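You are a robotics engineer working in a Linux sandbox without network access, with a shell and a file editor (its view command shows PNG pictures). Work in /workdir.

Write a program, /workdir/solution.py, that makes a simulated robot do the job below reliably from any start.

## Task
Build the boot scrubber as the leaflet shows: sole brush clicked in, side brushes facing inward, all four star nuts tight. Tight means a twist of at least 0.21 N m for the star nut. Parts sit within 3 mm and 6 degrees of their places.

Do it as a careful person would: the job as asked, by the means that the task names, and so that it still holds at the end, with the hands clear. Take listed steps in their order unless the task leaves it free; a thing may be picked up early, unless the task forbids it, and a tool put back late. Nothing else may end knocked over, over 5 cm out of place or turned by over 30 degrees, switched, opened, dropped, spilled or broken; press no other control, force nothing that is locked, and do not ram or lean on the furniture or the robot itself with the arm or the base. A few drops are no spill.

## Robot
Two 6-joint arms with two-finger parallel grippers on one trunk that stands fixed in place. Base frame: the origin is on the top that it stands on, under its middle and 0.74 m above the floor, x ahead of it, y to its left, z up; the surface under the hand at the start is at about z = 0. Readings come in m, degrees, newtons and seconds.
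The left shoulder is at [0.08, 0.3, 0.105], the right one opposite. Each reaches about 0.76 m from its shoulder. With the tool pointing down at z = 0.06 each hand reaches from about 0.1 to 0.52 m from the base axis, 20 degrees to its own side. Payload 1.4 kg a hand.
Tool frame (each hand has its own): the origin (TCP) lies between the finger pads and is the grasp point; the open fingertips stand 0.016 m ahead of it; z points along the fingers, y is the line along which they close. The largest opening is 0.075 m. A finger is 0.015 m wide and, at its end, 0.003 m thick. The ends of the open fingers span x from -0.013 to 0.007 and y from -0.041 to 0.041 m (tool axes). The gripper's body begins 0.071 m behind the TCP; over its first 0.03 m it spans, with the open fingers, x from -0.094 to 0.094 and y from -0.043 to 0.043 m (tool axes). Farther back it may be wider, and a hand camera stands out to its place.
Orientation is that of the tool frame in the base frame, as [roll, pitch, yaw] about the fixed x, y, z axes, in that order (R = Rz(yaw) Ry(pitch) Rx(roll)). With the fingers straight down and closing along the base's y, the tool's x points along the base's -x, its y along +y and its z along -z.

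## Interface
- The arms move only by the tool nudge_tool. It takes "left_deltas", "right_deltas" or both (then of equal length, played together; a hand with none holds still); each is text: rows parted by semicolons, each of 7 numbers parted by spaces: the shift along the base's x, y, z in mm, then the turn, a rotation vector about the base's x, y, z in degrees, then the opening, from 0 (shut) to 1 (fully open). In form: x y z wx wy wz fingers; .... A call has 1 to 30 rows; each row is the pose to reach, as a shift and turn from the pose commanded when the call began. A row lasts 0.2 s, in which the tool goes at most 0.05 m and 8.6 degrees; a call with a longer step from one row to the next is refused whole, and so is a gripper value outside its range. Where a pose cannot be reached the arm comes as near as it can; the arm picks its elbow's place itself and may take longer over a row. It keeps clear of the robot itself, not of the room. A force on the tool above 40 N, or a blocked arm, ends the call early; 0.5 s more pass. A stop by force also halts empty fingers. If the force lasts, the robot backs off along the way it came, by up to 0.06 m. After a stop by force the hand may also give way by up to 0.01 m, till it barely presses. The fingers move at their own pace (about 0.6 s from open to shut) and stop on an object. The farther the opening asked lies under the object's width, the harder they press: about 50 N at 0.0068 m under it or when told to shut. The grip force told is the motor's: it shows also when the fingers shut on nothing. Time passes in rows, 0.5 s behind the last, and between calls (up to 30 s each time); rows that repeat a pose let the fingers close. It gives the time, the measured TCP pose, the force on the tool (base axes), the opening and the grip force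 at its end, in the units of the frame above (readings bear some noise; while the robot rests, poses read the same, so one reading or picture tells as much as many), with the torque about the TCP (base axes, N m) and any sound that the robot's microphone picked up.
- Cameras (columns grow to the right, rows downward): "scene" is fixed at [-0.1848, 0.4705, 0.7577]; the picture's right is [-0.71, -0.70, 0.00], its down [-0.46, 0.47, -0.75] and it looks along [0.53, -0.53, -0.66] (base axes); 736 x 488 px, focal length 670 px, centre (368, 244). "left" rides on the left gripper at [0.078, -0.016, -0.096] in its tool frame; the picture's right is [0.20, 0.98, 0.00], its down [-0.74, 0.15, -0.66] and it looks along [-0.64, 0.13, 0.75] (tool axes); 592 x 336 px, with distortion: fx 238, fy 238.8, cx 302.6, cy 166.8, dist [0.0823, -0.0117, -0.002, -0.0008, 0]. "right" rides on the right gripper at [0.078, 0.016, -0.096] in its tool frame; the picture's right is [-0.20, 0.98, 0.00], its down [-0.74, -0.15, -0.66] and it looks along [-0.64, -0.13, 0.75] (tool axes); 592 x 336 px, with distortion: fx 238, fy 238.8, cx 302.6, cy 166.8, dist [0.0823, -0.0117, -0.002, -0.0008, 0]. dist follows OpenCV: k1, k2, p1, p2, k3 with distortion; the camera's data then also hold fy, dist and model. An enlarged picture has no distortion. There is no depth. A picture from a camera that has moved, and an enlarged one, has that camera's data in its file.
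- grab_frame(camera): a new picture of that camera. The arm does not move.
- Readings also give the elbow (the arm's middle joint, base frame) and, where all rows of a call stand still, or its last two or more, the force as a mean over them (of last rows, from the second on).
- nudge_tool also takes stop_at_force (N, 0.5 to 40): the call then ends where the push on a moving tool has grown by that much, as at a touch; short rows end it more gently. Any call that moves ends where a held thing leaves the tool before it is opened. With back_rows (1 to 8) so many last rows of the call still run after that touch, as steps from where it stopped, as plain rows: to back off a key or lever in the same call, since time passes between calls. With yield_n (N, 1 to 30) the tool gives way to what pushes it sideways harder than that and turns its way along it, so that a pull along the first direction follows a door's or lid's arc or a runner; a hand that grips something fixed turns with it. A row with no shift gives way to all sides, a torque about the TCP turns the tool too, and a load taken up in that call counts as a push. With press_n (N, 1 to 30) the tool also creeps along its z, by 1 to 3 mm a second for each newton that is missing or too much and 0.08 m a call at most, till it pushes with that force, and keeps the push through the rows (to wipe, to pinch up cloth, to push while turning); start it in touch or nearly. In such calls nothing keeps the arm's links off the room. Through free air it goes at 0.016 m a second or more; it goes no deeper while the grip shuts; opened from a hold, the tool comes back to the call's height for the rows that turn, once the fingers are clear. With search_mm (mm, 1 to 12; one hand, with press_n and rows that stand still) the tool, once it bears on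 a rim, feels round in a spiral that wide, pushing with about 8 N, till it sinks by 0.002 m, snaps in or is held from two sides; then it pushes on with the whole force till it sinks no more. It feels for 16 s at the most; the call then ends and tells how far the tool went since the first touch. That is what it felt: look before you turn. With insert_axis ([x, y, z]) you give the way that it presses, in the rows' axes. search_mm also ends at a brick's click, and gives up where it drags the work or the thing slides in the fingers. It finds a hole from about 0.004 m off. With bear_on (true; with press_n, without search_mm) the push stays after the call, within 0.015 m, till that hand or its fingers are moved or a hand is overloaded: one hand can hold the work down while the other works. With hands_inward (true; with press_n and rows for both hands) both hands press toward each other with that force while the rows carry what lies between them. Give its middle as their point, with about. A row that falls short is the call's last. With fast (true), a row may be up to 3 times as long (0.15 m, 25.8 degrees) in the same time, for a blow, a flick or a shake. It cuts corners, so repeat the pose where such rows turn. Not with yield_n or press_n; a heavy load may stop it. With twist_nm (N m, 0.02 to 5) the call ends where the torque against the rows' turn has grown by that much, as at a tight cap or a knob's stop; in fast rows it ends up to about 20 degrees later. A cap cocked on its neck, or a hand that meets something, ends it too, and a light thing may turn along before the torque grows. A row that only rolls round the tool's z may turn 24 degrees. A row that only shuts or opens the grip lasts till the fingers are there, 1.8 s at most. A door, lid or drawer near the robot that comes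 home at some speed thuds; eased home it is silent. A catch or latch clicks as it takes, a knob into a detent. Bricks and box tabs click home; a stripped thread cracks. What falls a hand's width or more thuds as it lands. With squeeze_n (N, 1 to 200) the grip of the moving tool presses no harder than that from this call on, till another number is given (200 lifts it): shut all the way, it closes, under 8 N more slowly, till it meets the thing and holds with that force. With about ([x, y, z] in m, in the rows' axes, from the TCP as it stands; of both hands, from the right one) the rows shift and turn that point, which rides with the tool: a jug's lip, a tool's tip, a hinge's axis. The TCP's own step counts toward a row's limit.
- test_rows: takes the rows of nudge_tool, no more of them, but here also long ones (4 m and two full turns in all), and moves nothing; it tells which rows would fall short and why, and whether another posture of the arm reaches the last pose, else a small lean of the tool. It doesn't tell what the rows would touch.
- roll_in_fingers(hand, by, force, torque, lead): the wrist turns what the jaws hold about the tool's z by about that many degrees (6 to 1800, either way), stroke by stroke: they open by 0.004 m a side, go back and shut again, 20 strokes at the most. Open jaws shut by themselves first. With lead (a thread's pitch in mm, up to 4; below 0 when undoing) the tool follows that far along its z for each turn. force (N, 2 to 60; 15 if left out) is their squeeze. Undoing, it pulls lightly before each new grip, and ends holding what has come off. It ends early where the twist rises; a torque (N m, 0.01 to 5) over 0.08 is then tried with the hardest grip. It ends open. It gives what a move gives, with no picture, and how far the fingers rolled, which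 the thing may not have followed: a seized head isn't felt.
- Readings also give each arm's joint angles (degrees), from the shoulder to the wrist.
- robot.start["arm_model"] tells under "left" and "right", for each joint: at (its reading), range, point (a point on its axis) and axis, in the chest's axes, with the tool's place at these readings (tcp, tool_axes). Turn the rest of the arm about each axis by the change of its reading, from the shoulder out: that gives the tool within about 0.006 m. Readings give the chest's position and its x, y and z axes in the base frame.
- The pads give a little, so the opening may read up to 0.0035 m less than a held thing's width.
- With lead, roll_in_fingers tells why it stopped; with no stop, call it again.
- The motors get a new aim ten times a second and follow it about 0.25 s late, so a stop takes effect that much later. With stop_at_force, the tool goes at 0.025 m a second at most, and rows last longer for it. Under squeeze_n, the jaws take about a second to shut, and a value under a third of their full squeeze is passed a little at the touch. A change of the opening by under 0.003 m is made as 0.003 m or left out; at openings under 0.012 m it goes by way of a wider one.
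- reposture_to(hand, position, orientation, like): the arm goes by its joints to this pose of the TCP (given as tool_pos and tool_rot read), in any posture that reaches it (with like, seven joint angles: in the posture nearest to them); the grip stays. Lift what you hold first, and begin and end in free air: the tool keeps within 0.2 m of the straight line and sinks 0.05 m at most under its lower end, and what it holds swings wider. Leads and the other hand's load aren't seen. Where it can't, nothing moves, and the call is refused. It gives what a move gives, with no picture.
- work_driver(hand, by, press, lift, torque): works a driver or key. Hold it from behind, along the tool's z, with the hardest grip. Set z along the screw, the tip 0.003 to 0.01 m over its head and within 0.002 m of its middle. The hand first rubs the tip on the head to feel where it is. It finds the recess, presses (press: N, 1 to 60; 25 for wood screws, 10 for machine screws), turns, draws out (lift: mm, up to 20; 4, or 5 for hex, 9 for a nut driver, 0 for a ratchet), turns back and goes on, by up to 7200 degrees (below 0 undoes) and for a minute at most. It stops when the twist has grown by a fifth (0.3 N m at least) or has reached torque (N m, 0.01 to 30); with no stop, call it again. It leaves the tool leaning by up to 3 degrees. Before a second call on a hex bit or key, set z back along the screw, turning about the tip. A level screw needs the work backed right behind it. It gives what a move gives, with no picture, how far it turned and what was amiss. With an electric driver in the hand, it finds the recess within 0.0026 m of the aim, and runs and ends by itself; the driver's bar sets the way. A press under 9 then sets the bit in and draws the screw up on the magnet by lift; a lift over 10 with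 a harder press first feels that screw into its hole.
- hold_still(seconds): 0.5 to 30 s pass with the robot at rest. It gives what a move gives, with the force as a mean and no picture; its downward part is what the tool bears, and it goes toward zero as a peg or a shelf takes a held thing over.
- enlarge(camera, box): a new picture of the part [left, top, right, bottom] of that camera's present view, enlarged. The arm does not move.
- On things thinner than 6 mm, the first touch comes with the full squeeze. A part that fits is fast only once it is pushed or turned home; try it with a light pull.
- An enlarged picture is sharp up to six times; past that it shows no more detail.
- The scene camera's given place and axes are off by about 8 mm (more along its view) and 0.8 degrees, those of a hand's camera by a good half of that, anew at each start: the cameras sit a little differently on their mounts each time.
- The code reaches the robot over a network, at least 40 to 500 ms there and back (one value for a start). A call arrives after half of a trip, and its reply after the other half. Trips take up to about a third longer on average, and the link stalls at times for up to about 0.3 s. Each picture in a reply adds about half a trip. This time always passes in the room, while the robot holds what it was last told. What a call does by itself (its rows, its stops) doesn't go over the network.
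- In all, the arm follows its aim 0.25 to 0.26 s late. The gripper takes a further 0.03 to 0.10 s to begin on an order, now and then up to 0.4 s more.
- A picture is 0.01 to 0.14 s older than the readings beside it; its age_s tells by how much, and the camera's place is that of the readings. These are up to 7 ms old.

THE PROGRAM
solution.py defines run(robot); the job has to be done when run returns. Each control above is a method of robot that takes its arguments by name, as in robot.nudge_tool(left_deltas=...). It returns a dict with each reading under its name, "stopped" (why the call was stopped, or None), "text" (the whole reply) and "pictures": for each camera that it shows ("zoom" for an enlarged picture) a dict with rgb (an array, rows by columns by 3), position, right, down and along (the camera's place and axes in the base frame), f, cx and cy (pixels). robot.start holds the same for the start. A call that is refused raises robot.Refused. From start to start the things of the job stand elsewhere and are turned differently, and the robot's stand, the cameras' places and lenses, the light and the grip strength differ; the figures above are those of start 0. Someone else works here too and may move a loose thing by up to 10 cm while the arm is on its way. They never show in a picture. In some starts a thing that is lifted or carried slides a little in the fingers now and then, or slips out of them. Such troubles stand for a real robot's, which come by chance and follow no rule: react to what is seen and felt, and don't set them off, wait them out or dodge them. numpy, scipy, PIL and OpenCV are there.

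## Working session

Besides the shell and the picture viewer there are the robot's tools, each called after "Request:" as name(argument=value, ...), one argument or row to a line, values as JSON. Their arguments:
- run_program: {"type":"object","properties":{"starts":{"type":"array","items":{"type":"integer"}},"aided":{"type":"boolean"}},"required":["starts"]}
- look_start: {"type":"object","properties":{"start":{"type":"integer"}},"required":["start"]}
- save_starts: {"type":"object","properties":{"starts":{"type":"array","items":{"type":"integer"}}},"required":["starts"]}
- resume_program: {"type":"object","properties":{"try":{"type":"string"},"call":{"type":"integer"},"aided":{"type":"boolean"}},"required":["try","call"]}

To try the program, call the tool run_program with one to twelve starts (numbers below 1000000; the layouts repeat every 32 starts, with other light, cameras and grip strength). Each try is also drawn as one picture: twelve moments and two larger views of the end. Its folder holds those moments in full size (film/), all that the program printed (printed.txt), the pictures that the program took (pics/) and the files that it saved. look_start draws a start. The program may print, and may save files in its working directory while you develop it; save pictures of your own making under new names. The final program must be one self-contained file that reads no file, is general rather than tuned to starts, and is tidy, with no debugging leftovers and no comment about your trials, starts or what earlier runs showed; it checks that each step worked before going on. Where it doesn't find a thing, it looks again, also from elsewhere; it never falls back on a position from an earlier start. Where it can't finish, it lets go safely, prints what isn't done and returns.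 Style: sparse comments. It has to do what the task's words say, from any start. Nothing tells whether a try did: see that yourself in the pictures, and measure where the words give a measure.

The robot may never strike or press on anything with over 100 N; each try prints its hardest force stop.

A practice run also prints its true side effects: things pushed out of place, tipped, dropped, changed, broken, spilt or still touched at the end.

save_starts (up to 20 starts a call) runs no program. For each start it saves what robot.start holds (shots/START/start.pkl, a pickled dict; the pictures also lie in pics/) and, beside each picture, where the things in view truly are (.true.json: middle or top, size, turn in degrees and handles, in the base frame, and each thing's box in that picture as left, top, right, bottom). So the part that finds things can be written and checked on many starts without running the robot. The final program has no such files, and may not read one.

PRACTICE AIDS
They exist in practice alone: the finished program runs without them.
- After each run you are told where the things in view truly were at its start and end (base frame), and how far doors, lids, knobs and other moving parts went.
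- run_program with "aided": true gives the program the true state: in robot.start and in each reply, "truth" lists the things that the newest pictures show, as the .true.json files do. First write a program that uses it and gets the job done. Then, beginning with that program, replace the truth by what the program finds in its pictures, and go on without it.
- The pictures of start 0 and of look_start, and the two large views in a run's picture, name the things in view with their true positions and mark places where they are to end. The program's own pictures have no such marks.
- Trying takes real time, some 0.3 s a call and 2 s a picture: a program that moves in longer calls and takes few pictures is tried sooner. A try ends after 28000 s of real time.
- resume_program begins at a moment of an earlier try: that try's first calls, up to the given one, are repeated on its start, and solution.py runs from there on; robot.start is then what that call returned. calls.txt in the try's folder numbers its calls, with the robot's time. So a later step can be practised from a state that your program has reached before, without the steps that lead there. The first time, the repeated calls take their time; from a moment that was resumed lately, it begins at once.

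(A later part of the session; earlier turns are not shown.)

```bash
cd /workdir && cat src/a_kin.py src/b_vis.py
```

```text
"""Builds the boot scrubber: sole brush, scraper bar, spacer sleeves, side brushes, star nuts."""
from functools import lru_cache

import cv2
import numpy as np
from scipy.linalg import block_diag
from scipy.spatial import ConvexHull
from scipy.spatial.transform import Rotation

HANDS = ("left", "right")
UP = np.array([0.0, 0.0, 1.0])
DEG = np.pi / 180


def rot(v):
    return cv2.Rodrigues(np.asarray(v, float))[0]


def rotvec(R):
    v = np.array([R[2, 1] - R[1, 2], R[0, 2] - R[2, 0], R[1, 0] - R[0, 1]]) / 2
    sin, cos = np.linalg.norm(v), (np.trace(R) - 1) / 2
    return v * np.arctan2(sin, cos) / max(sin, 1e-12) if cos > -0.9 else Rotation.from_matrix(R).as_rotvec()


def rz(a):
    c, s = np.cos(a), np.sin(a)
    return np.array([[c, -s, 0], [s, c, 0], [0, 0, 1.0]])


def ry(a):
    c, s = np.cos(a), np.sin(a)
    return np.array([[c, 0, s], [0, 1.0, 0], [-s, 0, c]])


def rx(a):
    c, s = np.cos(a), np.sin(a)
    return np.array([[1.0, 0, 0], [0, c, -s], [0, s, c]])


def pose(R=None, p=(0, 0, 0)):
    T = np.eye(4)
    if R is not None:
        T[:3, :3] = R
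    T[:3, 3] = p
    return T


def inv(T):
    return pose(T[:3, :3].T, -T[:3, :3].T @ T[:3, 3])


def apply(T, P):
    return np.asarray(P, float) @ T[:3, :3].T + T[:3, 3]


def unit(v):
    v = np.asarray(v, float)
    return v / (np.linalg.norm(v, axis=-1, keepdims=True) + 1e-12)


def wrap(a):
    return (a + np.pi) % (2 * np.pi) - np.pi


def ramp(x, a, b):
    return np.clip((x - a) / (b - a), 0, 1)


def twist(x):
    return pose(rot(x[3:6]), x[:3])


def untwist(T):
    return np.r_[T[:3, 3], rotvec(T[:3, :3])]


def shifted(T, d):
    return pose(T[:3, :3], T[:3, 3] + d)


def backed(T, d):
    return shifted(T, -d * T[:3, 2])


def between(A, B, u):
    return pose(rot(u * rotvec(B[:3, :3] @ A[:3, :3].T)) @ A[:3, :3], A[:3, 3] + u * (B[:3, 3] - A[:3, 3]))


def apart(A, B):
    """Distance and angle between two poses."""
    cos = (np.sum(A[:3, :3] * B[:3, :3]) - 1) / 2
    return np.linalg.norm(A[:3, 3] - B[:3, 3]), np.arccos(np.clip(cos, -1, 1))


def yaw_of(T):
    return np.arctan2(T[1, 0] - T[0, 1], T[0, 0] + T[1, 1])


# ---------------------------------------------------------------- arm geometry

BASE = {"left": np.array([0.06, 0.3, 0.105]), "right": np.array([0.06, -0.3, 0.105])}
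Q_LOW = np.radians([-148, -88, 2, -88, -88, -118])
Q_HIGH = np.radians([148, 118, 175, 88, 88, 118])
FLANGE = np.array([[0, 0, 1.0], [0, 1, 0], [-1, 0, 0]])
FORE = np.hypot(0.245, 0.06)
FORE_TILT = np.arctan2(0.06, 0.245)


def chain(hand, q):
    """Tool pose, and the point and axis of each joint."""
    R1 = rz(q[0])
    R2 = R1 @ ry(q[1])
    R3 = R1 @ ry(q[1] + q[2] - np.pi / 2)
    R4 = R1 @ ry(q[1] + q[2] + q[3] - np.pi / 2)
    R6 = R4 @ rz(q[4]) @ rx(q[5])
    shoulder = BASE[hand] + R1[:, 0] * 0.02
    elbow = shoulder + R2[:, 2] * 0.264
    wrist = elbow + R3 @ [0.245, 0, 0.06]
    centre = wrist + R4[:, 0] * 0.074
    T = pose(R6 @ FLANGE, centre + R6 @ [0.1663, 0, -0.044])
    points = np.array([BASE[hand], shoulder, elbow, wrist, centre, centre])
    return T, points, np.array([UP, R1[:, 1], R1[:, 1], R1[:, 1], R4[:, 2], R6[:, 0]])


def fk(hand, q):
    return chain(hand, q)[0]


def ik(hand, T):
    """Joint angles for a tool pose, limits unchecked; None beyond the arm's length."""
    R6 = T[:3, :3] @ FLANGE.T
    w = T[:3, 3] - R6 @ [0.1663, 0, -0.044] - BASE[hand]
    q1 = np.arctan2(w[1], w[0])
    A = rz(-q1) @ R6
    q5 = np.arcsin(np.clip(A[1, 0], -1, 1))
    pitch = np.arctan2(-A[2, 0], A[0, 0])
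    q6 = np.arctan2(-A[1, 2], A[1, 1])
    r = np.hypot(w[0], w[1]) - 0.02 - 0.074 * np.cos(pitch)
    z = w[2] + 0.074 * np.sin(pitch)
    d = np.hypot(r, z)
    if not 0.05 < d < 0.264 + FORE - 1e-4:
        return None
    q2 = np.arctan2(r, z) - np.arccos((0.264 ** 2 + d * d - FORE ** 2) / (2 * 0.264 * d))
    q3 = np.pi + FORE_TILT - np.arccos((0.264 ** 2 + FORE ** 2 - d * d) / (2 * 0.264 * FORE))
    return np.array([q1, q2, q3, wrap(pitch - q2 - q3 + np.pi / 2), q5, q6])


def margin(q):
    """Degrees to the nearest joint limit."""
    return -90.0 if q is None else float(np.degrees(min((q - Q_LOW).min(), (Q_HIGH - q).min())))


def read_pose(reply, hand):
    R = Rotation.from_euler("xyz", reply[hand + "_tool_rot"], degrees=True).as_matrix()
    return pose(R, reply[hand + "_tool_pos"])


def tool_down(heading, lean=0.0):
    """Fingers down, the camera behind them as seen along heading, the tips leaning toward heading."""
    return rz(heading) @ ry(np.pi / 2 - lean) @ FLANGE


# ---------------------------------------------------------------- pictures and shapes

GREEN, WOOD, DARK, METAL, HOLE = range(5)


def sample(img, uv):
    flat = np.ascontiguousarray(uv.reshape(-1, 2), np.float32)
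    grid = np.pad(flat, ((0, -len(flat) % 512), (0, 0))).reshape(-1, 512, 2)
    out = cv2.remap(img, grid, None, cv2.INTER_LINEAR, borderMode=cv2.BORDER_REPLICATE)
    return out.reshape(-1, *img.shape[2:])[:len(flat)].reshape(uv.shape[:-1] + img.shape[2:])


def grey_balance(rgb):
    """Channel gains that make the table neutral."""
    px = cv2.blur(rgb, (5, 5))[::3, ::3].reshape(-1, 3).astype(np.float32) + 4
    px = px[(px.mean(1) > 70) & (px.max(1) < 250)]
    log = np.log(px) - np.log(px).mean(1, keepdims=True)
    mid = np.zeros(3)
    for width in (0.1, 0.07, 0.05, 0.035, 0.025, 0.025):
        w = np.exp(-0.5 * ((log - mid) ** 2).sum(1) / width ** 2) + 1e-12
        mid = w @ log / w.sum()
    return np.exp(-mid).astype(np.float32)


class View:
    """A picture with its lens; T is the camera's pose, hides are shapes (with poses) in the way."""

    def __init__(self, pic, gains):
        axes = np.array([pic["right"], pic["down"], pic["along"]], float).T
        u, _, vt = np.linalg.svd(axes)
        self.T = pose(u @ vt, pic["position"])
        self.f = np.array([pic["f"], pic.get("fy", pic["f"])], float)
        self.c = np.array([pic["cx"], pic["cy"]], float) - 0.5
        self.dist = np.array(pic["dist"], float) if "dist" in pic else None
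        self.rgb, self.gains = pic["rgb"], gains
        self.size = np.array(self.rgb.shape[1::-1])
        self.hides = []

    @lru_cache(maxsize=8)
    def maps(self):
        """Smoothed colour, and how much each pixel looks like each material."""
        img = cv2.GaussianBlur(self.rgb.astype(np.float32) * self.gains, (0, 0), 0.8)
        r, g, b = cv2.split(np.log(img + 6))
        green = ramp(g - np.maximum(r, b * 0.5 + r * 0.5), 0.03, 0.09) * ramp(img[..., 1] - img[..., 0], 2, 5)
        wood = ramp(r - b, 0.2, 0.4) * ramp(g - b, 0.08, 0.2)
        dark = ramp((img[..., 0] + img[..., 1] + img[..., 2]) / 3, 95, 60) * (1 - green) * (1 - wood)
        return img, cv2.merge([green, wood, dark])

    def pixels(self, Pc):
        xy = Pc[..., :2] / np.maximum(Pc[..., 2:], 1e-4)
        if self.dist is not None:
            k1, k2, p1, p2, k3 = self.dist
            x, y = xy[..., 0], xy[..., 1]
            r2 = np.minimum(x * x + y * y, 3.0)
            k = 1 + r2 * (k1 + r2 * (k2 + r2 * k3))
            xy = np.stack([x * k + 2 * p1 * x * y + p2 * (r2 + 2 * x * x),
                           y * k + p1 * (r2 + 2 * y * y) + 2 * p2 * x * y], -1)
        return xy * self.f + self.c

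    def project(self, P):
        return self.pixels(apply(inv(self.T), P))

    def rays(self, uv):
        xy = (np.asarray(uv, float) - self.c) / self.f
        if self.dist is not None:
            xy = cv2.undistortPoints(xy.reshape(-1, 1, 2), np.eye(3), self.dist).reshape(xy.shape)
        return np.concatenate([xy, np.ones_like(xy[..., :1])], -1) @ self.T[:3, :3].T

    def on_plane(self, uv, z):
        d = self.rays(uv)
        return self.T[:3, 3] + d * ((z - self.T[2, 3]) / np.minimum(d[..., 2:], -1e-3))

    def inside(self, uv, border=3):
        return ((uv > border) & (uv < self.size - 1 - border)).all(-1)


def ring(r, n=40, centre=(0, 0)):
    a = np.arange(n) * 2 * np.pi / n
    return np.c_[np.cos(a), np.sin(a)] * np.reshape(r, (-1, 1)) + centre


def rect(x0, x1, y0, y1):
    (x0, x1), (y0, y1) = sorted((x0, x1)), sorted((y0, y1))
    return np.array([[x0, y0], [x1, y0], [x1, y1], [x0, y1]], float)


def rounded(hx, hy, r):
    a = np.linspace(0, np.pi / 2, 9)
    return np.vstack([np.c_[np.cos(a + k * np.pi / 2), np.sin(a + k * np.pi / 2)] * r + [sx * (hx - r), sy * (hy - r)]
                      for k, (sx, sy) in enumerate(((1, 1), (-1, 1), (-1, -1), (1, -1)))])


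class Shape:
    """Edge samples and convex solids of a thing; the builders take mm."""

    def __init__(self, step=3.0):
        self.step = step
        self.rows, self.solids, self.hulls = [], [], []

    def edge(self, a, b, n1, n2, smooth, stuff, weight):
        n = max(1, round(np.linalg.norm(b - a) / self.step))
        for u in (np.arange(n) + 0.5) / n if weight else ():
            self.rows.append([*(a + (b - a) * u) / 1000, *unit(b - a), *n1, *n2, smooth, stuff, weight])

    def solid(self, points, shrink=0.3):
        points = np.array(points, float) / 1000
        planes = ConvexHull(points).equations
        planes = planes[np.unique(planes.round(5), axis=0, return_index=True)[1]]
        self.solids.append((planes, shrink / 1000))
        self.hulls.append(points)
        return self

    def prism(self, poly, z0, z1, stuff, top=1.0, side=1.0, foot=1.0, shrink=0.3):
        nxt = np.roll(poly, -1, 0)
        normals = np.c_[unit((nxt - poly)[:, ::-1] * [1, -1]), np.zeros(len(poly))]
        for i, (a, b, n) in enumerate(zip(poly, nxt, normals)):
            self.edge(np.r_[a, z1], np.r_[b, z1], UP, n, 0, stuff, top)
            self.edge(np.r_[b, z0], np.r_[a, z0], -UP, n, 0, stuff, foot)
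            self.edge(np.r_[a, z0], np.r_[a, z1], normals[i - 1], n, len(poly) > 8, stuff, side)
        hull = poly[np.unique((poly @ ring(1, 16).T + 1e-6 * poly @ ring(1, 16)[:, ::-1].T).argmax(0))]
        hull = poly if len(poly) <= 8 else hull
        return self.solid([[*p, z] for p in hull for z in (z0, z1)], shrink)

    def bore(self, centre, r, z, facing=1, weight=1.5):
        poly = ring(r, 20, centre)[::facing]
        for a, b in zip(poly, np.roll(poly, -1, 0)):
            self.edge(np.r_[a, z], np.r_[b, z], UP * facing, np.zeros(3), 0, HOLE, weight)
        return self

    def done(self):
        rows = np.array(self.rows).reshape(-1, 15)
        self.P, self.D, self.n1, self.n2 = (rows[:, i:i + 3] for i in (0, 3, 6, 9))
        self.smooth, self.stuff, self.weight = rows[:, 12] > 0, rows[:, 13].astype(int), rows[:, 14]
        self.corners = np.vstack(self.hulls)
        self.low, self.high = self.corners.min(0), self.corners.max(0)
        self.middle = (self.low + self.high) / 2
        self.boxes = np.array([[h.min(0), h.max(0)] for h in self.hulls])
        return self

    def gap(self, P, r, within=0.03):
        """The least distance to balls (P, r) in this shape's frame, told up to within."""
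        near = (np.maximum(self.low - P, P - self.high).max(1) - r) < within
        P, r, least = P[near], r[near], within
        for (planes, _), (low, high) in zip(self.solids, self.boxes) if len(P) else ():
            boxed = np.linalg.norm(np.maximum(np.maximum(low - P, P - high), 0), axis=1)
            near = boxed - r < least
            if near.any():
                d = (P[near] @ planes[:, :3].T + planes[:, 3]).max(1)
                least = min(least, (np.where(d > 0, np.maximum(d, boxed[near]), d) - r[near]).min())
        return least

    def blocks(self, eye, P, grow=0.0):
        """Which of the points P this shape hides from eye (both in its own frame)."""
        hit = np.zeros(len(P), bool)
        for planes, shrink in self.solids:
            at = planes[:, :3] @ eye + planes[:, 3] + shrink - grow
            slope = (P - eye) @ planes[:, :3].T
            t = -at / np.where(np.abs(slope) < 1e-12, 1e-12, slope)
            enter = np.where(slope < 0, t, 0).max(1)
            leave = np.where(slope >= 0, t, 1).min(1)
            hit |= np.maximum(enter, 0) < np.minimum(leave, 1)
        return hit

    def seen_from(self, eye):
        """Indices of the visible samples, their tangents with the solid on the left, and which are outlines."""
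        a = ((eye - self.P) * self.n1).sum(1) > 0
        b = ((eye - self.P) * self.n2).sum(1) > 0
        i = np.flatnonzero(np.where(self.smooth, a != b, a | b))
        i = i[~self.blocks(eye, self.P[i])]
        return i, self.D[i] * np.where(a[i], 1, -1)[:, None], (a != b)[i]


def hidden(view, P, hides, grow=0.0):
    out = np.zeros(len(P), bool)
    for shape, T in hides:
        G = inv(T)
        eye, middle = apply(G, view.T[:3, 3]), shape.middle
        Q = apply(G, P)
        d = unit(Q - eye)
        close = np.linalg.norm(np.cross(middle - eye, d), axis=1) < np.linalg.norm(shape.high - middle) + 0.003 + grow
        close &= ~out
        if close.any():
            out[close] = shape.blocks(eye, Q[close], grow)
    return out


def edge_profiles(view, shape, T, reach, hides=()):
    """Edge strength along the normals of a shape at pose T."""
    M = inv(view.T) @ T
    i, D, outline = shape.seen_from(inv(M)[:3, 3])
    Pc = apply(M, shape.P[i])
    uv = view.pixels(Pc)
    keep = (Pc[:, 2] > 0.02) & view.inside(uv)
    keep[keep] = ~hidden(view, apply(T, shape.P[i[keep]]), [*view.hides, *hides])
    i, D, outline, Pc, uv = i[keep], D[keep], outline[keep], Pc[keep], uv[keep]
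    if not len(i):
        return None
    along = unit(view.pixels(Pc + 1e-4 * D @ M[:3, :3].T) - uv)
    out = along[:, ::-1] * [-1, 1]
    img, stuffs = view.maps()
    at = uv[:, None] + out[:, None] * np.arange(-reach - 4, reach + 5)[:, None]
    colour = sum(sample(img, at + along[:, None] * s) for s in (-1.5, 0, 1.5)) / 3
    grad = (colour[:, 4:-2] - colour[:, 2:-4]) / (colour[:, 3:-3].mean(2, keepdims=True) * 0.5 + 60)
    sharp = np.sqrt((grad ** 2).sum(2) + 3 * ((grad - grad.mean(2, keepdims=True)) ** 2).sum(2))
    stuff = shape.stuff[i]
    like = np.take_along_axis(sample(stuffs, at), np.minimum(stuff, DARK)[:, None, None], 2)[..., 0]
    inner, outer = like[:, :-6], like[:, 6:]
    trust = np.where(outline[:, None], inner * (1 - 0.6 * outer), 0.6 * inner * outer)
    trust[stuff == METAL] = 0.8
    trust[stuff == HOLE] = grad[stuff == HOLE].mean(2) > 0
    trust *= view.inside(at[:, 3:-3], 1)
    return dict(i=i, uv=uv, out=out, sharp=sharp, trust=trust)


def match_edges(view, shape, T, reach, hides=()):
    """For each visible sample of the shape, the nearest convincing edge."""
    e = edge_profiles(view, shape, T, reach, hides)
    if e is None:
        return None
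    s = e["sharp"]
    mid = s[:, 1:-1]
    offsets = np.arange(-reach, reach + 1)
    worth = mid / (mid + 0.12) * ramp(mid, 0.025, 0.07) * e["trust"][:, 1:-1] * (mid >= s[:, :-2]) * (mid > s[:, 2:])
    k = (worth * np.exp(-0.7 * (offsets / reach) ** 2)).argmax(1)
    n = np.arange(len(k))
    a, b, c = s[n, k], s[n, k + 1], s[n, k + 2]
    shift = offsets[k] + np.clip(0.5 * (a - c) / np.minimum(a - 2 * b + c, -1e-6), -0.5, 0.5)
    return dict(P=shape.P[e["i"]], uv=e["uv"] + e["out"] * shift[:, None], out=e["out"],
                worth=worth[n, k], weight=shape.weight[e["i"]])


class Fit:
    """Fits a shape's pose to the edges in some views, from a guess T with the given spread (in its own frame).

    reaches are the search ranges in metres, round by round. support is the share of edges that were found.
    """

    def __init__(self, views, shape, T, spread, reaches, hides=(), start=None):
        spread = np.asarray(spread, float)
        prior = np.linalg.inv(spread) if spread.ndim == 2 else np.diag(spread ** -2)
        x = np.zeros(6) if start is None else np.array(start, float)
        self.T, self.x, self.info, self.support, self.count = T @ twist(x), x, np.zeros((6, 6)), 0.0, 0
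        for reach in reaches:
            parts = [p for p in (self.rows(v, shape, reach, hides) for v in views) if p is not None]
            if not parts:
                self.support = 0.0
                break
            r, J, scale, weight, worth = (np.concatenate(c) for c in zip(*parts))
            dx = np.zeros(6)
            for shrink in (2.0, 1.4, 1.0, 0.8, 0.7, 0.7):
                w = weight * worth / (1 + ((r + J @ dx) / (scale * shrink)) ** 2) ** 2 / (1.5 * scale) ** 2
                self.info = (J.T * w) @ J
                dx = -np.linalg.solve(prior + self.info, prior @ self.x + (J.T * w) @ r)
            self.T = self.T @ twist(dx)
            self.x = untwist(inv(T) @ self.T)
            near = np.exp(-0.5 * ((r + J @ dx) / np.maximum(scale, 1.2)) ** 2)
            self.support = float((weight * ramp(worth, 0, 0.3) * near).sum() / (weight.sum() + 10))
            self.count = len(r)
        self.cov = np.linalg.inv(prior + self.info)

    def rows(self, view, shape, reach, hides):
        M = inv(view.T) @ self.T
        depth = max(np.linalg.norm(apply(M, shape.middle)), 0.08)
        px = int(np.clip(reach * view.f[0] / depth, 3, 60))
        m = match_edges(view, shape, self.T, px, hides)
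        if m is None:
            return None
        moved = np.array([apply(M @ twist(d), m["P"]) for d in np.vstack([np.zeros(6), np.eye(6) * 1e-5])])
        r = ((view.pixels(moved) - m["uv"]) * m["out"]).sum(2)
        return r[0], (r[1:] - r[0]).T / 1e-5, np.full(len(r[0]), max(0.35 * px, 0.9)), m["weight"], m["worth"]


def best_fit(starts, *args):
    return max((Fit(*args, start=x) for x in starts), key=lambda fit: fit.support)
```

```bash
cd /workdir && cat src/c_parts.py src/d_cal.py
```

```text
# ---------------------------------------------------------------- the parts (mm)

PLATE, STUD_TOP, MID_Y, SLOT_Y = 15.0, 115.0, 14.5, -93.5
STUDS = [(a * 96.0, MID_Y + b * 62.0) for a in (-1, 1) for b in (-1, 1)]


def frame_shape():
    s = Shape(4).prism(rounded(124.45, 112.0, 17.7), PLATE - 10.6, PLATE, GREEN, foot=0.5)
    for at in STUDS:
        s.prism(ring(3.9, 24, at), PLATE, STUD_TOP - 1.3, METAL, top=0, foot=0)
        s.prism(ring(2.9, 12, at), STUD_TOP - 1.3, STUD_TOP - 0.3, METAL, side=0, foot=0)
    for a in (-1, 1):
        for b in (-1, 1):
            s.prism(rect(a * 27.6, a * 31, MID_Y + b * 50, MID_Y + b * 80.7), PLATE, PLATE + 4.8, GREEN, .5, .5, .5)
            s.prism(rect(a * 65, a * 80.5, SLOT_Y + b * 3, SLOT_Y + b * 8.9), PLATE, PLATE + 24, GREEN, .6, .6, .6)
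        s.prism(rect(-27.6, 27.6, MID_Y + a * 80.7, MID_Y + a * 84.2), PLATE, PLATE + 4.8, GREEN, .5, .5, .5)
        s.prism(rect(a * 80.5, a * 87.8, SLOT_Y - 8.9, SLOT_Y + 8.9), PLATE, PLATE + 24, GREEN, .6, .6, .6)
    return s.done()


def sole_shape():
    s = Shape().prism(rect(-27, 27, -80, 80), 0, 17.5, WOOD)
    return s.prism(rect(-23, 23, -60, 60), 17.5, 46, DARK, 0, 0, 0, shrink=-1.5).done()


def side_shape():
    s = Shape().prism(rect(-26, -2, -88, 88), 0, 44, WOOD).prism(rect(-2, 26, -80, 80), 3, 41, WOOD, 0, 0, 0)
    for y in (-62, 62):
        s.bore((-14, y), 4.8, 44).bore((-14, y), 4.8, 0, -1)
    return s.done()


def stand_shape(bar):
    s = Shape().prism(rect(-65, 65, -30, 30), 0, 8.5, WOOD)
    if bar:
        s.prism(rect(-80, 80, -2.5, 2.5), 8.5, 53.5, METAL, foot=0)
    for a in (-1, 1):
        for b in (-1, 1):
            s.prism(rect(a * 40, a * 60, b * 3.6, b * 16), 8.5, 24.5, WOOD)
    return s.done()


def nut_shape():
    a = np.arange(56) * 2 * np.pi / 56
    star = ring(13.67 + 1.76 * np.cos(7 * a) + 0.27 * np.cos(14 * a), 56)
    s = Shape(1.5).prism(star, 5.5, 17.5, DARK, shrink=2.5).prism(ring(9.2, 24), 0, 5.5, DARK, top=0)
    return s.bore((0, 0), 4.1, 17.5).done()


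def board_shape():
    s = Shape(5).prism(rect(-210, 210, -27.5, 27.5), 0, 8.5, WOOD)
    for k in range(8):
        s.prism(ring(3.45, 12, ((k - 3.5) * 50, 0)), 8.5, 19.5, WOOD)
    return s.done()


def leaflet_shape():
    s = Shape(8).solid([[x, y, z] for x in (-210, 210) for y, z in ((0, 0), (193, 0), (134, 265))], 2)
    face = np.array([[-210, 0, 0], [210, 0, 0], [210, 134, 265], [-210, 134, 265]])
    for a, b in zip(face, np.roll(face, -1, 0)):
        s.edge(a, b, unit([0, -265, 134]), np.zeros(3), 0, METAL, 1)
    return s.done()


SHAPES = {
    "frame": frame_shape(),
    "sole brush": sole_shape(),
    "scraper bar": Shape().prism(rect(-80, 80, -2.5, 2.5), 0, 45, METAL).done(),
    "sleeve": Shape(1.5).prism(ring(9.0), 0, 38, METAL).bore((0, 0), 4.4, 38).bore((0, 0), 4.4, 0, -1).done(),
    "side brush": side_shape(),
    "nut": nut_shape(),
    "stand": stand_shape(False),
    "stand and bar": stand_shape(True),
    "board": board_shape(),
    "leaflet": leaflet_shape(),
    "wall": Shape().prism(rect(-1500, 1500, 0, 300), 0, 1500, WOOD, 0, 0, 0).done(),
}


def fixtures(guard):
    """The robot's own mounts and its camera pole; guard is the room that it keeps round them."""
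    s = Shape().prism(ring(48 + guard / 3, 12), 0, 35 + guard / 3, METAL, 0, 0, 0)
    s.solid([[x + dx, y, z] for x, y in ring(30 + guard * 0.7, 8) for dx, z in ((0, 30), (-160, 543))])
    for y in (-300, 300):
        s.prism(ring(50 + guard, 12, (60, y)), 0, 150 + guard, METAL, 0, 0, 0)
        s.prism(rect(20, 100, y - 100, y + 100), 0, 8, METAL, 0, 0, 0)
    return s.done()


def finger_shape(side):
    """One finger in the tool's frame when shut, a little larger than life."""
    cuts = ((18, -14, 7, 4), (-46, -60, 7, 29), (-70, -95, 7, 29))
    return Shape().solid([[x, side * y, z] for z, x0, x1, t in cuts for x in (x0, x1) for y in (0, t)], -1).done()


def finger_outline():
    """The outlines of the open fingers, as their camera sees them."""
    line = np.array([[7.29, 18.87, -42], [7.14, 7.27, -14], [6.84, 4.74, 1], [6.81, 2.1, 15],
                     [4, 0, 13.73], [-3.99, 0, 13.61], [-15.19, -0.14, 1], [-39.08, 1.38, -26]]) + [0, 37.45, 0]
    s = Shape(1.5).solid(np.eye(4)[:, :3])
    for points in (line, line[::-1] * [1, -1, 1]):
        for k in (0, 1, 2, 4, 5, 6):
            s.edge(points[k], points[k + 1], np.array([0.6, 0, -0.8]), np.zeros(3), 0, HOLE, 1)
    return s.done()


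def finger_balls():
    balls = []
    for z in (12, 7, 1, -6, -14, -23, -33, -44, -56):
        r = max(np.interp(-z, [-15, -1, 14, 42, 48], [3, 5, 8, 20, 27]) / 2, 2.5)
        back = np.interp(-z, [-14, -1, 26, 39, 49], [-5, -16, -44, -66, -95])
        balls += [[x, r - 0.5, z, r] for x in np.linspace(back + r, 7 - r, int((7 - back) / (1.6 * r)) + 1)]
    return np.array(balls) / 1000


def filled(shape):
    """Balls that roughly fill a shape's bounding box."""
    size = shape.high - shape.low
    r = min(size.min() / 2, 0.009)
    axes = [np.linspace(a + r, b - r, int((b - a - 2 * r) / 0.016) + 2) for a, b in zip(shape.low, shape.high)]
    P = np.unique(np.stack(np.meshgrid(*axes), -1).reshape(-1, 3).round(5), axis=0)
    return np.c_[P, np.full(len(P), r)]


FIXTURES, GUARDED = fixtures(0), fixtures(20)
LIMB = Shape().prism(ring(45, 6), -45, 310, METAL, 0, 0, 0).done()
FINGERS = {side: finger_shape(side) for side in (-1, 1)}
FINGER_BALLS, FINGER_OUTLINE = finger_balls(), finger_outline()
PALM = Shape().prism(rect(-95, 8, -60, 60), -190, -60, DARK, 0, 0, 0).done()
PALM_BALLS = np.array([[x, y, -80, 19] for x in (-76, -45, -14) for y in (-36, -12, 12, 36)]
                      + [[-44, 0, z, r] for z, r in ((-112, 34), (-145, 38), (-175, 42))]
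                      + [[x, 0, -120 + (x + 14) * 0.26, 10] for x in (0, 18, 36, 54)]) / 1000
BALLS = {kind: filled(shape) for kind, shape in SHAPES.items() if kind not in ("wall", "leaflet", "frame")}


class Thing:
    def __init__(self, kind, T):
        self.kind, self.shape, self.T = kind, SHAPES[kind], T
        self.seat = None

    def middle(self):
        return apply(self.T, self.shape.middle)


def mm(x, y, z, turn=0.0):
    return pose(rz(turn * DEG), np.array([x, y, z]) / 1000)


def grips(heading, leans, best, height, along=0, pad=0):
    """Tool poses on a part, each with a cost; height is that of the lowest fingertip."""
    out = []
    for lean in np.radians(leans):
        z = height + 14.5 * np.cos(lean) + max(7 * np.sin(lean), -7 * np.sin(lean))
        at = rz(heading * DEG) @ [-along - pad * np.sin(lean), 0, z] / 1000
        out.append((pose(tool_down(heading * DEG, lean), at), abs(lean / DEG - best) / 25))
    return out


def turns(n):
    return [pose(rz(2 * np.pi * k / n)) for k in range(n)]


GRIPS = {
    "sole brush": grips(90, range(-20, 41, 10), 10, 3, 21),
    "scraper bar": grips(0, range(-20, 46, 10), 15, 17, 21),
    "sleeve": grips(0, range(-20, 51, 10), 20, 14),
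    "side brush": sum((grips(a, range(-30, 41, 10), 10, 11) for a in (90, -90)), []),
    "nut": grips(0, (-20, -10, 0, 5, 10, 15, 20, 25, 30, 35, 40, 45), 10, 4, 1.5, 10),
}
ALIKE = {"sole brush": turns(2), "scraper bar": turns(2), "sleeve": turns(18), "side brush": turns(1), "nut": turns(14)}
WIDTH = {"sole brush": 0.054, "scraper bar": 0.005, "sleeve": 0.018, "side brush": 0.052, "nut": 0.0295}
WEIGHT = {"sole brush": 1.7, "scraper bar": 2.8, "sleeve": 0.3, "side brush": 1.8, "nut": 0.2}
SEATS = {
    "sole brush": [mm(0, MID_Y, PLATE)],
    "scraper bar": [mm(0, SLOT_Y, PLATE)],
    "sleeve": [mm(x, y, PLATE) for x, y in STUDS],
    "side brush": [mm(-82, MID_Y, PLATE + 38), mm(82, MID_Y, PLATE + 38, 180)],
    "nut": [mm(x, y, PLATE + 82) for x, y in STUDS],
}
ENTRY = {"sole brush": 0.0048, "scraper bar": 0.024, "sleeve": 0.1, "side brush": 0.062, "nut": 0.018}


# ---------------------------------------------------------------- calibration

PLAY = np.radians([-0.13, -0.04, 0, -0.03, -0.07, -0.07])
SLOP = np.radians([0.06, 0.04, 0.04, 0.07, 0.07, 0.07])


def adjoint(T):
    R, (x, y, z) = T[:3, :3], T[:3, 3]
    return np.block([[R, np.array([[0, -z, y], [z, 0, -x], [-y, x, 0]]) @ R], [np.zeros((3, 3)), R]])


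def levers(q):
    fore = FORE * np.cos(q[1] + q[2] - np.pi / 2 - FORE_TILT)
    return np.array([0.264 * np.sin(q[1]) + 0.75 * fore, fore])


class Calibration:
    """The errors of the cameras and arms, from sightings of landmarks.

    Each arm has joint offsets (6), a base shift (3), a camera mount error (6) and sag (2).
    Each landmark has a place (x, y, yaw), known by its index in x; the frame's is 0.
    """

    SLOT = {"scene": 3, "left": 9, "right": 26}

    def __init__(self, start):
        self.scene = View(start["pictures"]["scene"], 1).T
        self.mount = {h: inv(read_pose(start, h)) @ View(start["pictures"][h], 1).T for h in HANDS}
        arm = np.r_[np.radians([0.8, 0.8, 0.8, 4, 1.5, 4]), [0.011] * 3, 0.0025, 0.0025, 0.006, [0.3 * DEG] * 3, 0.012, 0.017]
        self.cov = np.diag(np.r_[0.05, 0.05, 0.2, 0.006, 0.006, 0.012, [0.6 * DEG] * 3, arm, arm] ** 2)
        self.x = np.zeros(43)
        self.x[[24, 25, 41, 42]] = 0.017, 0.03, 0.017, 0.03
        self.sightings = []
        self.settle()

    def settle(self):
        """Folds the sightings so far into the prior."""
        self.mean, self.prior, self.sightings = self.x.copy(), np.linalg.inv(self.cov), []

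    def new_landmark(self, place):
        self.x = np.r_[self.x, place[:2, 3], yaw_of(place)]
        self.mean = np.r_[self.mean, self.x[-3:]]
        self.cov = block_diag(self.cov, np.diag([0.008, 0.008, 0.03]) ** 2)
        self.prior = block_diag(self.prior, np.diag([2500, 2500, 100]))
        return len(self.x) - 3

    def loosen(self, spread, place=None):
        """Allows for the frame having shifted."""
        if place is not None:
            self.x[:3] = *place[:2, 3], yaw_of(place)
        self.cov[:3, :3] += np.diag([spread, spread, spread * 8]) ** 2
        self.settle()

    def sight_fingers(self, hand, views):
        """Finds how a hand's camera sits, from its pictures of the open fingers."""
        k = slice(self.SLOT[hand] + 9, self.SLOT[hand] + 15)
        A = adjoint(self.mount[hand])
        for view in views:
            view.T, view.hides = self.mount[hand], []
        fit = best_fit([A[:, 2] * d for d in np.arange(-3, 4) * 0.006], views, FINGER_OUTLINE, np.eye(4),
                       A @ self.cov[k, k] @ A.T, [0.008, 0.005, 0.003, 0.002, 0.001, 0.001, 0.001])
        if fit.support > 0.5:
            self.mount[hand] = inv(fit.T) @ self.mount[hand]
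            self.cov[k, k] = np.diag(np.r_[0.0002, 0.0002, 0.0006, [0.08 * DEG] * 3] ** 2)
            self.settle()
        return fit

    def place(self, mark=0):
        return pose(rz(self.x[mark + 2]), [*self.x[mark:mark + 2], 0])

    def errors(self, hand):
        return self.x[self.SLOT[hand]:][:17]

    def true_joints(self, hand, q):
        p = self.errors(hand)
        return q + p[:6] + np.r_[0, p[15:] * levers(q), 0, 0, 0]

    def tool(self, hand, q):
        return shifted(fk(hand, self.true_joints(hand, q)), self.errors(hand)[6:9])

    def joints(self, hand, T):
        """The readings at which the tool truly is at T."""
        q = ik(hand, shifted(T, -self.errors(hand)[6:9]))
        return None if q is None else 2 * q - self.true_joints(hand, q)

    def eye(self, hand):
        return self.mount[hand] @ twist(self.errors(hand)[9:15])

    def camera(self, name, q=None):
        """A camera's pose, how it moves with the parameters, and its unexplained spread (twists in the room)."""
        J, k = np.zeros((6, len(self.x))), self.SLOT[name]
        if name == "scene":
            C = self.scene @ twist(self.x[3:9])
            J[:, 3:9] = adjoint(C)
            return C, J, np.zeros((6, 6))
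        T, points, axes = chain(name, self.true_joints(name, q))
        shift = self.errors(name)[6:9]
        C = shifted(T, shift) @ self.eye(name)
        joints = np.c_[np.cross(points + shift, axes), axes].T
        J[:, k:k + 17] = np.c_[joints, np.eye(6)[:, :3], adjoint(C), joints[:, 1:3] * levers(q)]
        return C, J, joints * SLOP ** 2 @ joints.T

    def expected(self, name, q, mark=0):
        """A landmark's pose in a camera, how it moves with the parameters and its unexplained spread."""
        C, J, slop = self.camera(name, q)
        F = self.place(mark)
        A = adjoint(inv(F))
        J = -A @ J
        J[:2, mark:mark + 2], J[5, mark + 2] = F[:2, :2].T, 1
        rough = [0.0007] * 3 + [0.012, 0.012, 0.003] if mark else [0.00015] * 3 + [0.0007] * 3
        return inv(C) @ F, J, A @ slop @ A.T + np.diag(rough) ** 2

    def spread(self, name, q, mark=0):
        _, J, noise = self.expected(name, q, mark)
        return J @ self.cov @ J.T + noise

    def add(self, name, q, M, info, mark=0):
        self.sightings.append((name, q, mark, M, np.linalg.inv(info + np.eye(6) * 25)))
        for softness in (400, 100, 25):
            H, g = self.prior.copy(), self.prior @ (self.x - self.mean)
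            for name, q, mark, M, cov in self.sightings:
                expected, J, noise = self.expected(name, q, mark)
                r, W = untwist(inv(M) @ expected), np.linalg.inv(cov + noise)
                if softness < 400 or M is not self.sightings[-1][3]:
                    W = W / (1 + r @ W @ r / softness)
                H += J.T @ W @ J
                g += J.T @ W @ r
            self.cov = np.linalg.inv(H)
            self.x = self.x - self.cov @ g
```

```bash
cd /workdir && cat src/e_arm.py src/f_cell.py
```

```text
# ---------------------------------------------------------------- moving an arm

STIFFNESS = np.array([80.0, 80, 80, 10, 10, 10])
FRICTION = np.radians([0.25, 0.55, 0.45, 0.45, 0.55, 0.3])
SHAKE = np.radians([0.6, 1, -1, 1, 1, 0.7])
OPEN = 0.075


class Failed(Exception):
    """A step did not work out."""


class Arm:
    """One arm. Its q are joint readings, its poses are true poses in the room."""

    def __init__(self, robot, hand, cal):
        self.robot, self.hand, self.cal = robot, hand, cal
        self.side = 1 if hand == "left" else -1
        self.held, self.in_hand, self.heard = None, None, []
        self.read(robot.start)
        self.resync()
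        self.opening = min(self.width, OPEN)

    def read(self, reply):
        self.reply, self.reading = reply, read_pose(reply, self.hand)
        self.q = ik(self.hand, self.reading)
        self.width = reply[self.hand + "_gripper_width"]
        self.force = np.array(reply[self.hand + "_ft_force"])
        return reply

    def resync(self):
        """Takes the measured pose for the commanded one."""
        self.aim = self.q.copy()
        self.sent = fk(self.hand, self.aim + self.lean_into(self.aim))

    def tool(self):
        return self.cal.tool(self.hand, self.q)

    def aimed(self):
        return self.cal.tool(self.hand, self.aim)

    def joints(self, T):
        q = self.cal.joints(self.hand, T)
        if margin(q) < -1:
            raise Failed("the %s arm can't reach there" % self.hand)
        return q

    def lean_into(self, q, force=(0, 0, 0), torque=(0, 0, 0), at=(0, 0, 0)):
        """How far past q to command, so as to bear the load and exert this force (at a point of the tool)."""
        T, points, axes = chain(self.hand, q)
        moment = np.cross(apply(T, at) - points, force) + torque
        if self.held is not None:
            middle = apply(T @ self.in_hand, self.held.shape.middle)
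            moment = moment + np.cross(middle - points, UP * WEIGHT[self.held.kind])
        return (moment * axes).sum(1) / STIFFNESS

    def play(self, aims, extra=0.0, **options):
        """Runs through joint aims, one a row; extra is added to the commands."""
        poses = [self.sent]
        for q, more in zip(aims, np.broadcast_to(extra, (len(aims), 6))):
            A, B = poses[-1], fk(self.hand, np.clip(q + self.lean_into(q) + more, Q_LOW, Q_HIGH))
            d, a = apart(A, B)
            n = int(max(d / 0.048, a / (8.3 * DEG))) + 1
            poses += [between(A, B, (k + 1) / n) for k in range(n)]
        for k in range(1, len(poses), 30):
            R, p = self.sent[:3, :3], self.sent[:3, 3]
            text = ";".join(" ".join("%.3f" % v for v in [*(T[:3, 3] - p) * 1000, *rotvec(T[:3, :3] @ R.T) / DEG, self.opening / OPEN])
                            for T in poses[k:k + 30])
            try:
                reply = self.read(self.robot.nudge_tool(**{self.hand + "_deltas": text}, **options))
            except self.robot.Refused as why:
                self.resync()
                raise Failed(str(why))
            self.sent = poses[k:k + 30][-1]
            self.heard += [reply["heard"]] if "heard" in reply else []
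            trouble = reply["stopped"] or next((key for key in reply if "out of reach" in key), None)
            if trouble:
                self.resync()
                raise Failed(trouble)
        self.aim = np.array(aims[-1])

    def sweep(self, path):
        """Follows straight lines in joint space."""
        step = 0.03 if self.held else 0.04
        aims, q0 = [], self.aim
        for q1 in path:
            n = 1
            while True:
                leg = q0 + (q1 - q0) * np.linspace(0, 1, n + 1)[:, None]
                poses = [fk(self.hand, q) for q in leg]
                longest = max(max(d / step, a / (7 * DEG)) for d, a in map(apart, poses, poses[1:]))
                if longest <= 1:
                    break
                n = int(n * longest) + 1
            aims += list(leg[1:])
            q0 = q1
        self.play([(self.aim + aims[0]) / 2] + aims + aims[-1:])
        if np.abs(self.q - self.aim).max() > 3 * DEG:
            self.resync()
            raise Failed("the %s arm didn't get there" % self.hand)

    def line(self, T, step):
        A = self.aimed()
        d, a = apart(A, T)
        n = int(max(d / step, a / (step * 5))) + 1
        return np.array([self.joints(between(A, T, u)) for u in np.linspace(0, 1, n + 1)[1:]])

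    def glide(self, T, step=0.004, **options):
        """Goes straight to T, leading each joint by its friction."""
        aims = self.line(T, step)
        lead = FRICTION * np.tanh((aims[-1] - self.aim) / (0.4 * DEG))
        self.play([*aims, aims[-1], aims[-1]], [lead] * (len(aims) + 1) + [lead * 0.5], **options)

    def settle(self, T, within=0.0012):
        """Shakes the joints free of their friction, so that the tool comes to rest at T."""
        q = self.joints(T)
        size = np.r_[np.linspace(1.5, 0.4, 12) * (-1) ** np.arange(12), 0]
        for _ in range(3):
            lead = list(self.line(T, 0.012)) if np.abs(q - self.aim).max() > DEG else []
            self.play(lead + [q] * 13, np.r_[np.zeros(len(lead)), size][:, None] * SHAKE)
            d, a = apart(self.tool(), T)
            if np.linalg.norm((self.tool() - T)[:3, 3] * [1, 1, 0.5]) < within and a < 0.5 * DEG:
                return
            trust = 1 if d > 0.003 else 0.5
            self.sent = fk(self.hand, ik(self.hand, self.sent) + trust * (self.q - q))

    def grip(self, opening, **options):
        self.opening = float(np.clip(opening, 0, OPEN))
        self.read(self.robot.nudge_tool(**{self.hand + "_deltas": "0 0 0 0 0 0 %.3f" % (self.opening / OPEN)}, **options))

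    def balls(self, q, opening=None, held=True):
        """Balls (middles, radii) that cover the arm and what it holds."""
        T, points, _ = chain(self.hand, self.cal.true_joints(self.hand, q))
        shift = self.cal.errors(self.hand)[6:9]
        half = (self.width if opening is None else opening) / 2
        finger = FINGER_BALLS + [0, half, 0, 0]
        local = [finger, finger * [1, -1, 1, 1], PALM_BALLS, [[0.078, -0.016 * self.side, -0.096, 0.021]]]
        if held and self.held is not None:
            own = BALLS[self.held.kind]
            local.append(np.c_[apply(self.in_hand, own[:, :3]), own[:, 3]])
        local = np.vstack(local)
        u = np.linspace(0, 1, 6)[:, None]
        links = np.vstack([points[3] + (points[2] - points[3]) * u, points[2] + (points[1] - points[2]) * u[1:4]])
        return np.vstack([apply(T, local[:, :3]), links]) + shift, np.r_[local[:, 3], [0.045] * 9]

    def shapes(self, q, width):
        """The arm's solids with their poses."""
        T, points = self.cal.tool(self.hand, q), chain(self.hand, q)[1]
        out = [(PALM, T)] + [(FINGERS[s], T @ pose(None, [0, s * width / 2, 0])) for s in (-1, 1)]
        for a, b in (points[1:3], points[2:4]):
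            out.append((LIMB, pose(rz(np.arctan2(*(b - a)[1::-1])) @ ry(np.arccos(unit(b - a)[2])), a)))
        return out


# ---------------------------------------------------------------- the work cell

class Cell:
    """What is known of the room, with looking and free moves."""

    def __init__(self, robot):
        self.robot = robot
        self.cal = Calibration(robot.start)
        self.arms = {h: Arm(robot, h, self.cal) for h in HANDS}
        self.gains = {name: grey_balance(pic["rgb"]) for name, pic in robot.start["pictures"].items()}
        self.lens = {name: View(pic, self.gains[name]) for name, pic in robot.start["pictures"].items()}
        self.frame, self.things = Thing("frame", np.eye(4)), []
        self.rng = np.random.default_rng(1)
        self.leash = 0.33
        self.views = []

    def other(self, arm):
        return self.arms[HANDS[arm.hand == "left"]]

    def standing(self, skip=()):
        held = [arm.held for arm in self.arms.values()]
        return [t for t in [self.frame] + self.things if t not in held and t not in skip]

    def solids(self, skip=()):
        return [(t.shape, t.T) for t in self.standing(skip)]

    def clearance(self, arm, q, opening=None, held=True, skip=(), more=(), within=0.02):
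        P, r = arm.balls(q, opening, held)
        outward = np.linalg.norm(P[:, :2] - BASE[arm.hand][:2], axis=1) + r
        least = min((P[:, 2] - r + 0.006 * (r < 0.003)).min(), GUARDED.gap(P[:-3], r[:-3], within), self.leash + within - outward.max())
        low, high = (P - r[:, None]).min(0) - within, (P + r[:, None]).max(0) + within
        for t in [*self.standing(skip), *more]:
            middle = t.middle()
            if np.linalg.norm(middle - np.clip(middle, low, high)) < np.linalg.norm(t.shape.high - t.shape.middle):
                least = min(least, t.shape.gap(apply(inv(t.T), P), r, within))
        return least

    def arm_gap(self, arm, q):
        other = self.other(arm)
        (P, r), (Q, s) = arm.balls(q), other.balls(other.aim)
        P, r, Q, s = P[r > 0.009], r[r > 0.009], Q[s > 0.009], s[s > 0.009]
        return (np.linalg.norm(P[:, None] - Q, axis=2) - r[:, None] - s).min() - 0.03

    def hub(self, arm, heading, roll, radius=0.3, height=0.21):
        """Joints for a drawn-in pose above everything on the table."""
        p = BASE[arm.hand] * [1, 1, 0] + rz(heading) @ [radius, 0, height]
        q = ik(arm.hand, pose(tool_down(heading, (0.3 + 2 * (height - 0.15) + max(radius - 0.35, 0) * 1.5)), p))
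        return np.r_[q[:5], roll]

    def raised(self, arm, q, by):
        T = shifted(arm.cal.tool(arm.hand, q), UP * by)
        for lean in (0, 0.15, 0.3, 0.45, 0.6):
            up = arm.cal.joints(arm.hand, pose(rz(q[0]) @ ry(-lean) @ rz(-q[0]) @ T[:3, :3], T[:3, 3]))
            if margin(up) > 1:
                return up
        return q

    def route(self, arm, goal, room):
        ends = [(fk(arm.hand, q), min(self.clearance(arm, q, within=room), self.arm_gap(arm, q))) for q in (arm.aim, goal)]
        known = {}

        def free(a, b):
            key = (a.tobytes(), b.tobytes())
            if key not in known:
                n = int(np.abs(b - a) @ [0.5, 0.45, 0.4, 0.25, 0.2, 0.1] / 0.02) + 2
                known[key] = all(clear(a + (b - a) * u) for u in self.rng.permutation(n)[:, None] / n + 1 / n)
            return known[key]

        def clear(q):
            T = fk(arm.hand, q)
            need = min(room, *(gap - 0.002 + 0.12 * apart(T, E)[0] for E, gap in ends))
            return self.clearance(arm, q, within=room) >= need and self.arm_gap(arm, q) >= need

        def vias(q):
            return [q] + [self.raised(arm, q, by) for by in (0.04, 0.08, 0.14)]

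        paths = [[a, b, goal] for a in vias(arm.aim) for b in vias(goal)]
        for size in ((0.38, 0.2), (0.3, 0.21), (0.24, 0.22), (0.28, 0.3)):
            hubs = [self.hub(arm, q[0], q[5], *size) for q in (arm.aim, goal)]
            paths += [[a, *hubs, b, goal] for a in vias(arm.aim) for b in vias(goal)]
        paths.sort(key=lambda path: np.abs(np.diff([arm.aim] + path, axis=0)).max(1).sum())
        for path in paths:
            legs = [(a, b) for a, b in zip([arm.aim] + path, path) if np.abs(a - b).max() > 1e-9]
            if all(free(a, b) for a, b in legs):
                return [b for _, b in legs]
        return None

    def travel(self, arm, goal, room=0.018):
        """Moves through free air to joints or to a tool pose."""
        goal = arm.joints(goal) if goal.ndim == 2 else goal
        path = self.route(arm, goal, room)
        if path is None and not self.parked(self.other(arm)):
            self.park(self.other(arm))
            path = self.route(arm, goal, room)
        if path is None:
            path = self.route(arm, goal, room / 3)
        if path is None:
            raise Failed("no free way for the %s arm" % arm.hand)
        if path:
            arm.sweep(path)

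    def rest(self, arm):
        return self.hub(arm, arm.side * 1.15, 0, 0.24, 0.22)

    def parked(self, arm):
        return np.abs(arm.aim - self.rest(arm)).max() < 0.02

    def park(self, arm):
        path = self.route(arm, self.rest(arm), 0.018) or self.route(arm, self.rest(arm), 0.006)
        if path:
            arm.sweep(path)

    def look(self, name, points=None, box=None):
        """A picture with the calibrated pose; enlarged to a box, or so as to show the given points."""
        arm, lens = self.arms.get(name), self.lens[name]
        if points is not None:
            lens.T = self.cal.camera(name, arm and arm.q)[0]
            uv = np.clip(lens.project(points), 0, lens.size)
            size = np.clip(max(np.ptp(uv, axis=0) / lens.size), 1 / 6, 1) * lens.size
            low = np.clip((uv.min(0) + uv.max(0) - size) / 2, 0, lens.size - size)
            box = *low, *(low + size)
        if box is None:
            reply = self.robot.grab_frame(camera=name)
        else:
            reply = self.robot.enlarge(camera=name, box=[int(v) for v in box])
        view = View(next(iter(reply["pictures"].values())), self.gains[name])
        view.name, view.q = name, None
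        view.arms = {h: (a.q, a.width) for h, a in self.arms.items()}
        if arm:
            view.q = arm.q + PLAY * np.tanh((ik(name, arm.sent) - arm.lean_into(arm.aim) - arm.q) / 0.004)
        self.place_view(view)
        self.expose(view)
        return view

    def expose(self, view):
        """Scales a picture so that the bare table always looks equally bright."""
        uv = np.stack(np.meshgrid(*[np.linspace(5, n - 6, 24) for n in view.size]), -1).reshape(-1, 2)
        P, colour = view.on_plane(uv, 0), sample(view.rgb, uv) * view.gains
        bare = (np.ptp(colour, axis=1) < 0.12 * colour.mean(1)) & (colour.mean(1) > 70) & (np.abs(P[:, :2] - [0.35, 0]) < [0.35, 0.6]).all(1)
        bare[bare] = ~hidden(view, P[bare], view.hides + self.solids())
        if bare.sum() > 20:
            view.gains = view.gains * np.float32(160 / np.median(colour[bare]))

    def place_view(self, view):
        view.T = self.cal.camera(view.name, view.q)[0]
        view.hides = [(FIXTURES, np.eye(4))] + [s for h, state in view.arms.items() for s in self.arms[h].shapes(*state)]
        if view.name in HANDS:
            view.tool = self.cal.tool(view.name, view.q)

    def in_the_way(self, view, but):
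        hides = [(t.shape, t.T) for t in self.standing([but]) if t.kind != "wall"]
        arm = self.arms.get(view.name)
        if arm and arm.held not in (None, but):
            hides.append((arm.held.shape, view.tool @ arm.in_hand))
        return hides

    def sight_landmark(self, view, thing, mark, need):
        """Fits a landmark in a view and learns from it; gives its pose as this view has it, or None."""
        cov = self.cal.spread(view.name, view.q, mark)
        sd = np.sqrt(np.diag(cov))
        start = np.clip(2.5 * (sd[:3].max() + 0.12 * sd[3:].max()), 0.004, 0.035)
        reaches = [r for r in (0.035, 0.025, 0.018, 0.012, 0.008, 0.005, 0.003) if r < start * 1.3] + [0.002, 0.001, 0.001]
        args = [view], thing.shape, self.cal.place(mark), cov, reaches, self.in_the_way(view, thing)
        fit = Fit(*args)
        if fit.support < 0.55 and start > 0.004 and fit.count > 100:
            size, axes = np.linalg.eigh(cov[:3, :3])
            steps = cov[:, :3] @ axes[:, 1:] / np.sqrt(size[1:])
            fit = max(fit, best_fit(np.vstack([ring(1.2, 6), ring(2.4, 8)]) @ steps.T, *args), key=lambda f: f.support)
        if fit.support < need:
            return None
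        M = inv(view.T) @ fit.T
        measured = fit.T @ twist(np.linalg.solve(fit.info + 25 * np.eye(6), np.linalg.solve(cov, fit.x)))
        self.cal.add(view.name, view.q, inv(view.T) @ measured, fit.info, mark)
        thing.T = self.cal.place(mark)
        self.place_view(view)
        return view.T @ M

    def sight_frame(self, view, need=0.45):
        return self.sight_landmark(view, self.frame, 0, need)

    def sight_fingers(self, arm):
        return self.cal.sight_fingers(arm.hand, [View(self.robot.start["pictures"][arm.hand], self.gains[arm.hand]), self.look(arm.hand)])

    def viewpoints(self, arm, count, headings, good=lambda C: True):
        """Random joint poses above everything on the table, with their camera poses."""
        out = []
        for _ in range(8000):
            draw = self.rng.uniform
            q = self.hub(arm, draw(*headings), draw(-1.8, 1.8), draw(0.18, min(self.leash - 0.05, 0.48)), draw(0.17, 0.24))
            q[3:5] += draw(-0.4, 0.4), draw(-0.6, 0.6)
            if margin(q) < 3:
                continue
            T = self.cal.tool(arm.hand, q)
            C = T @ self.cal.eye(arm.hand)
            if T[2, 3] > 0.17 and good(C) and self.clearance(arm, q, within=0.04) > 0.035 and self.arm_gap(arm, q) > 0.03:
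                out.append((q, C))
                if len(out) == count:
                    break
        return out

    def calibrate(self, arm, wanted):
        """Shows the frame to a hand's camera from the poses that tell most about the arm."""
        middle = apply(self.frame.T, [0, 0, 0.02])

        def shows(C):
            x, y, z = apply(inv(C), middle)
            return z > 0.15 and abs(x / z) < 0.5 and -0.45 < y / z < -0.1

        def gain(q):
            M, J, noise = self.cal.expected(arm.hand, q)
            blur = np.diag([0.001] * 3 + [0.006] * 3) ** 2 * np.linalg.norm(M[:3, 3]) ** 2 + noise
            return np.linalg.slogdet(np.eye(6) + np.linalg.solve(blur, J @ self.cal.cov @ J.T))[1] - 0.8 * np.abs(q - arm.aim).max()

        heading = np.arctan2(*(middle - BASE[arm.hand])[1::-1])
        poses, good = [q for q, _ in self.viewpoints(arm, 60, (heading - 0.7, heading + 0.7), shows)], 0
        for _ in range(min(wanted + 4, len(poses))):
            if good < wanted and self.visit(arm, poses.pop(int(np.argmax([gain(q) for q in poses])))):
                view = self.views[-1]
                corners = apply(self.frame.T, self.frame.shape.corners)
                if good and max(np.ptp(view.project(corners), axis=0) / view.size) < 0.6:
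                    view = self.look(arm.hand, np.vstack([corners + 0.012, corners - 0.012]))
                good += self.sight_frame(view) is not None
        return good

    def visit(self, arm, q):
        """Goes there and keeps a picture."""
        try:
            self.travel(arm, q, 0.03)
        except Failed:
            return False
        self.views.append(self.look(arm.hand))
        return True
```

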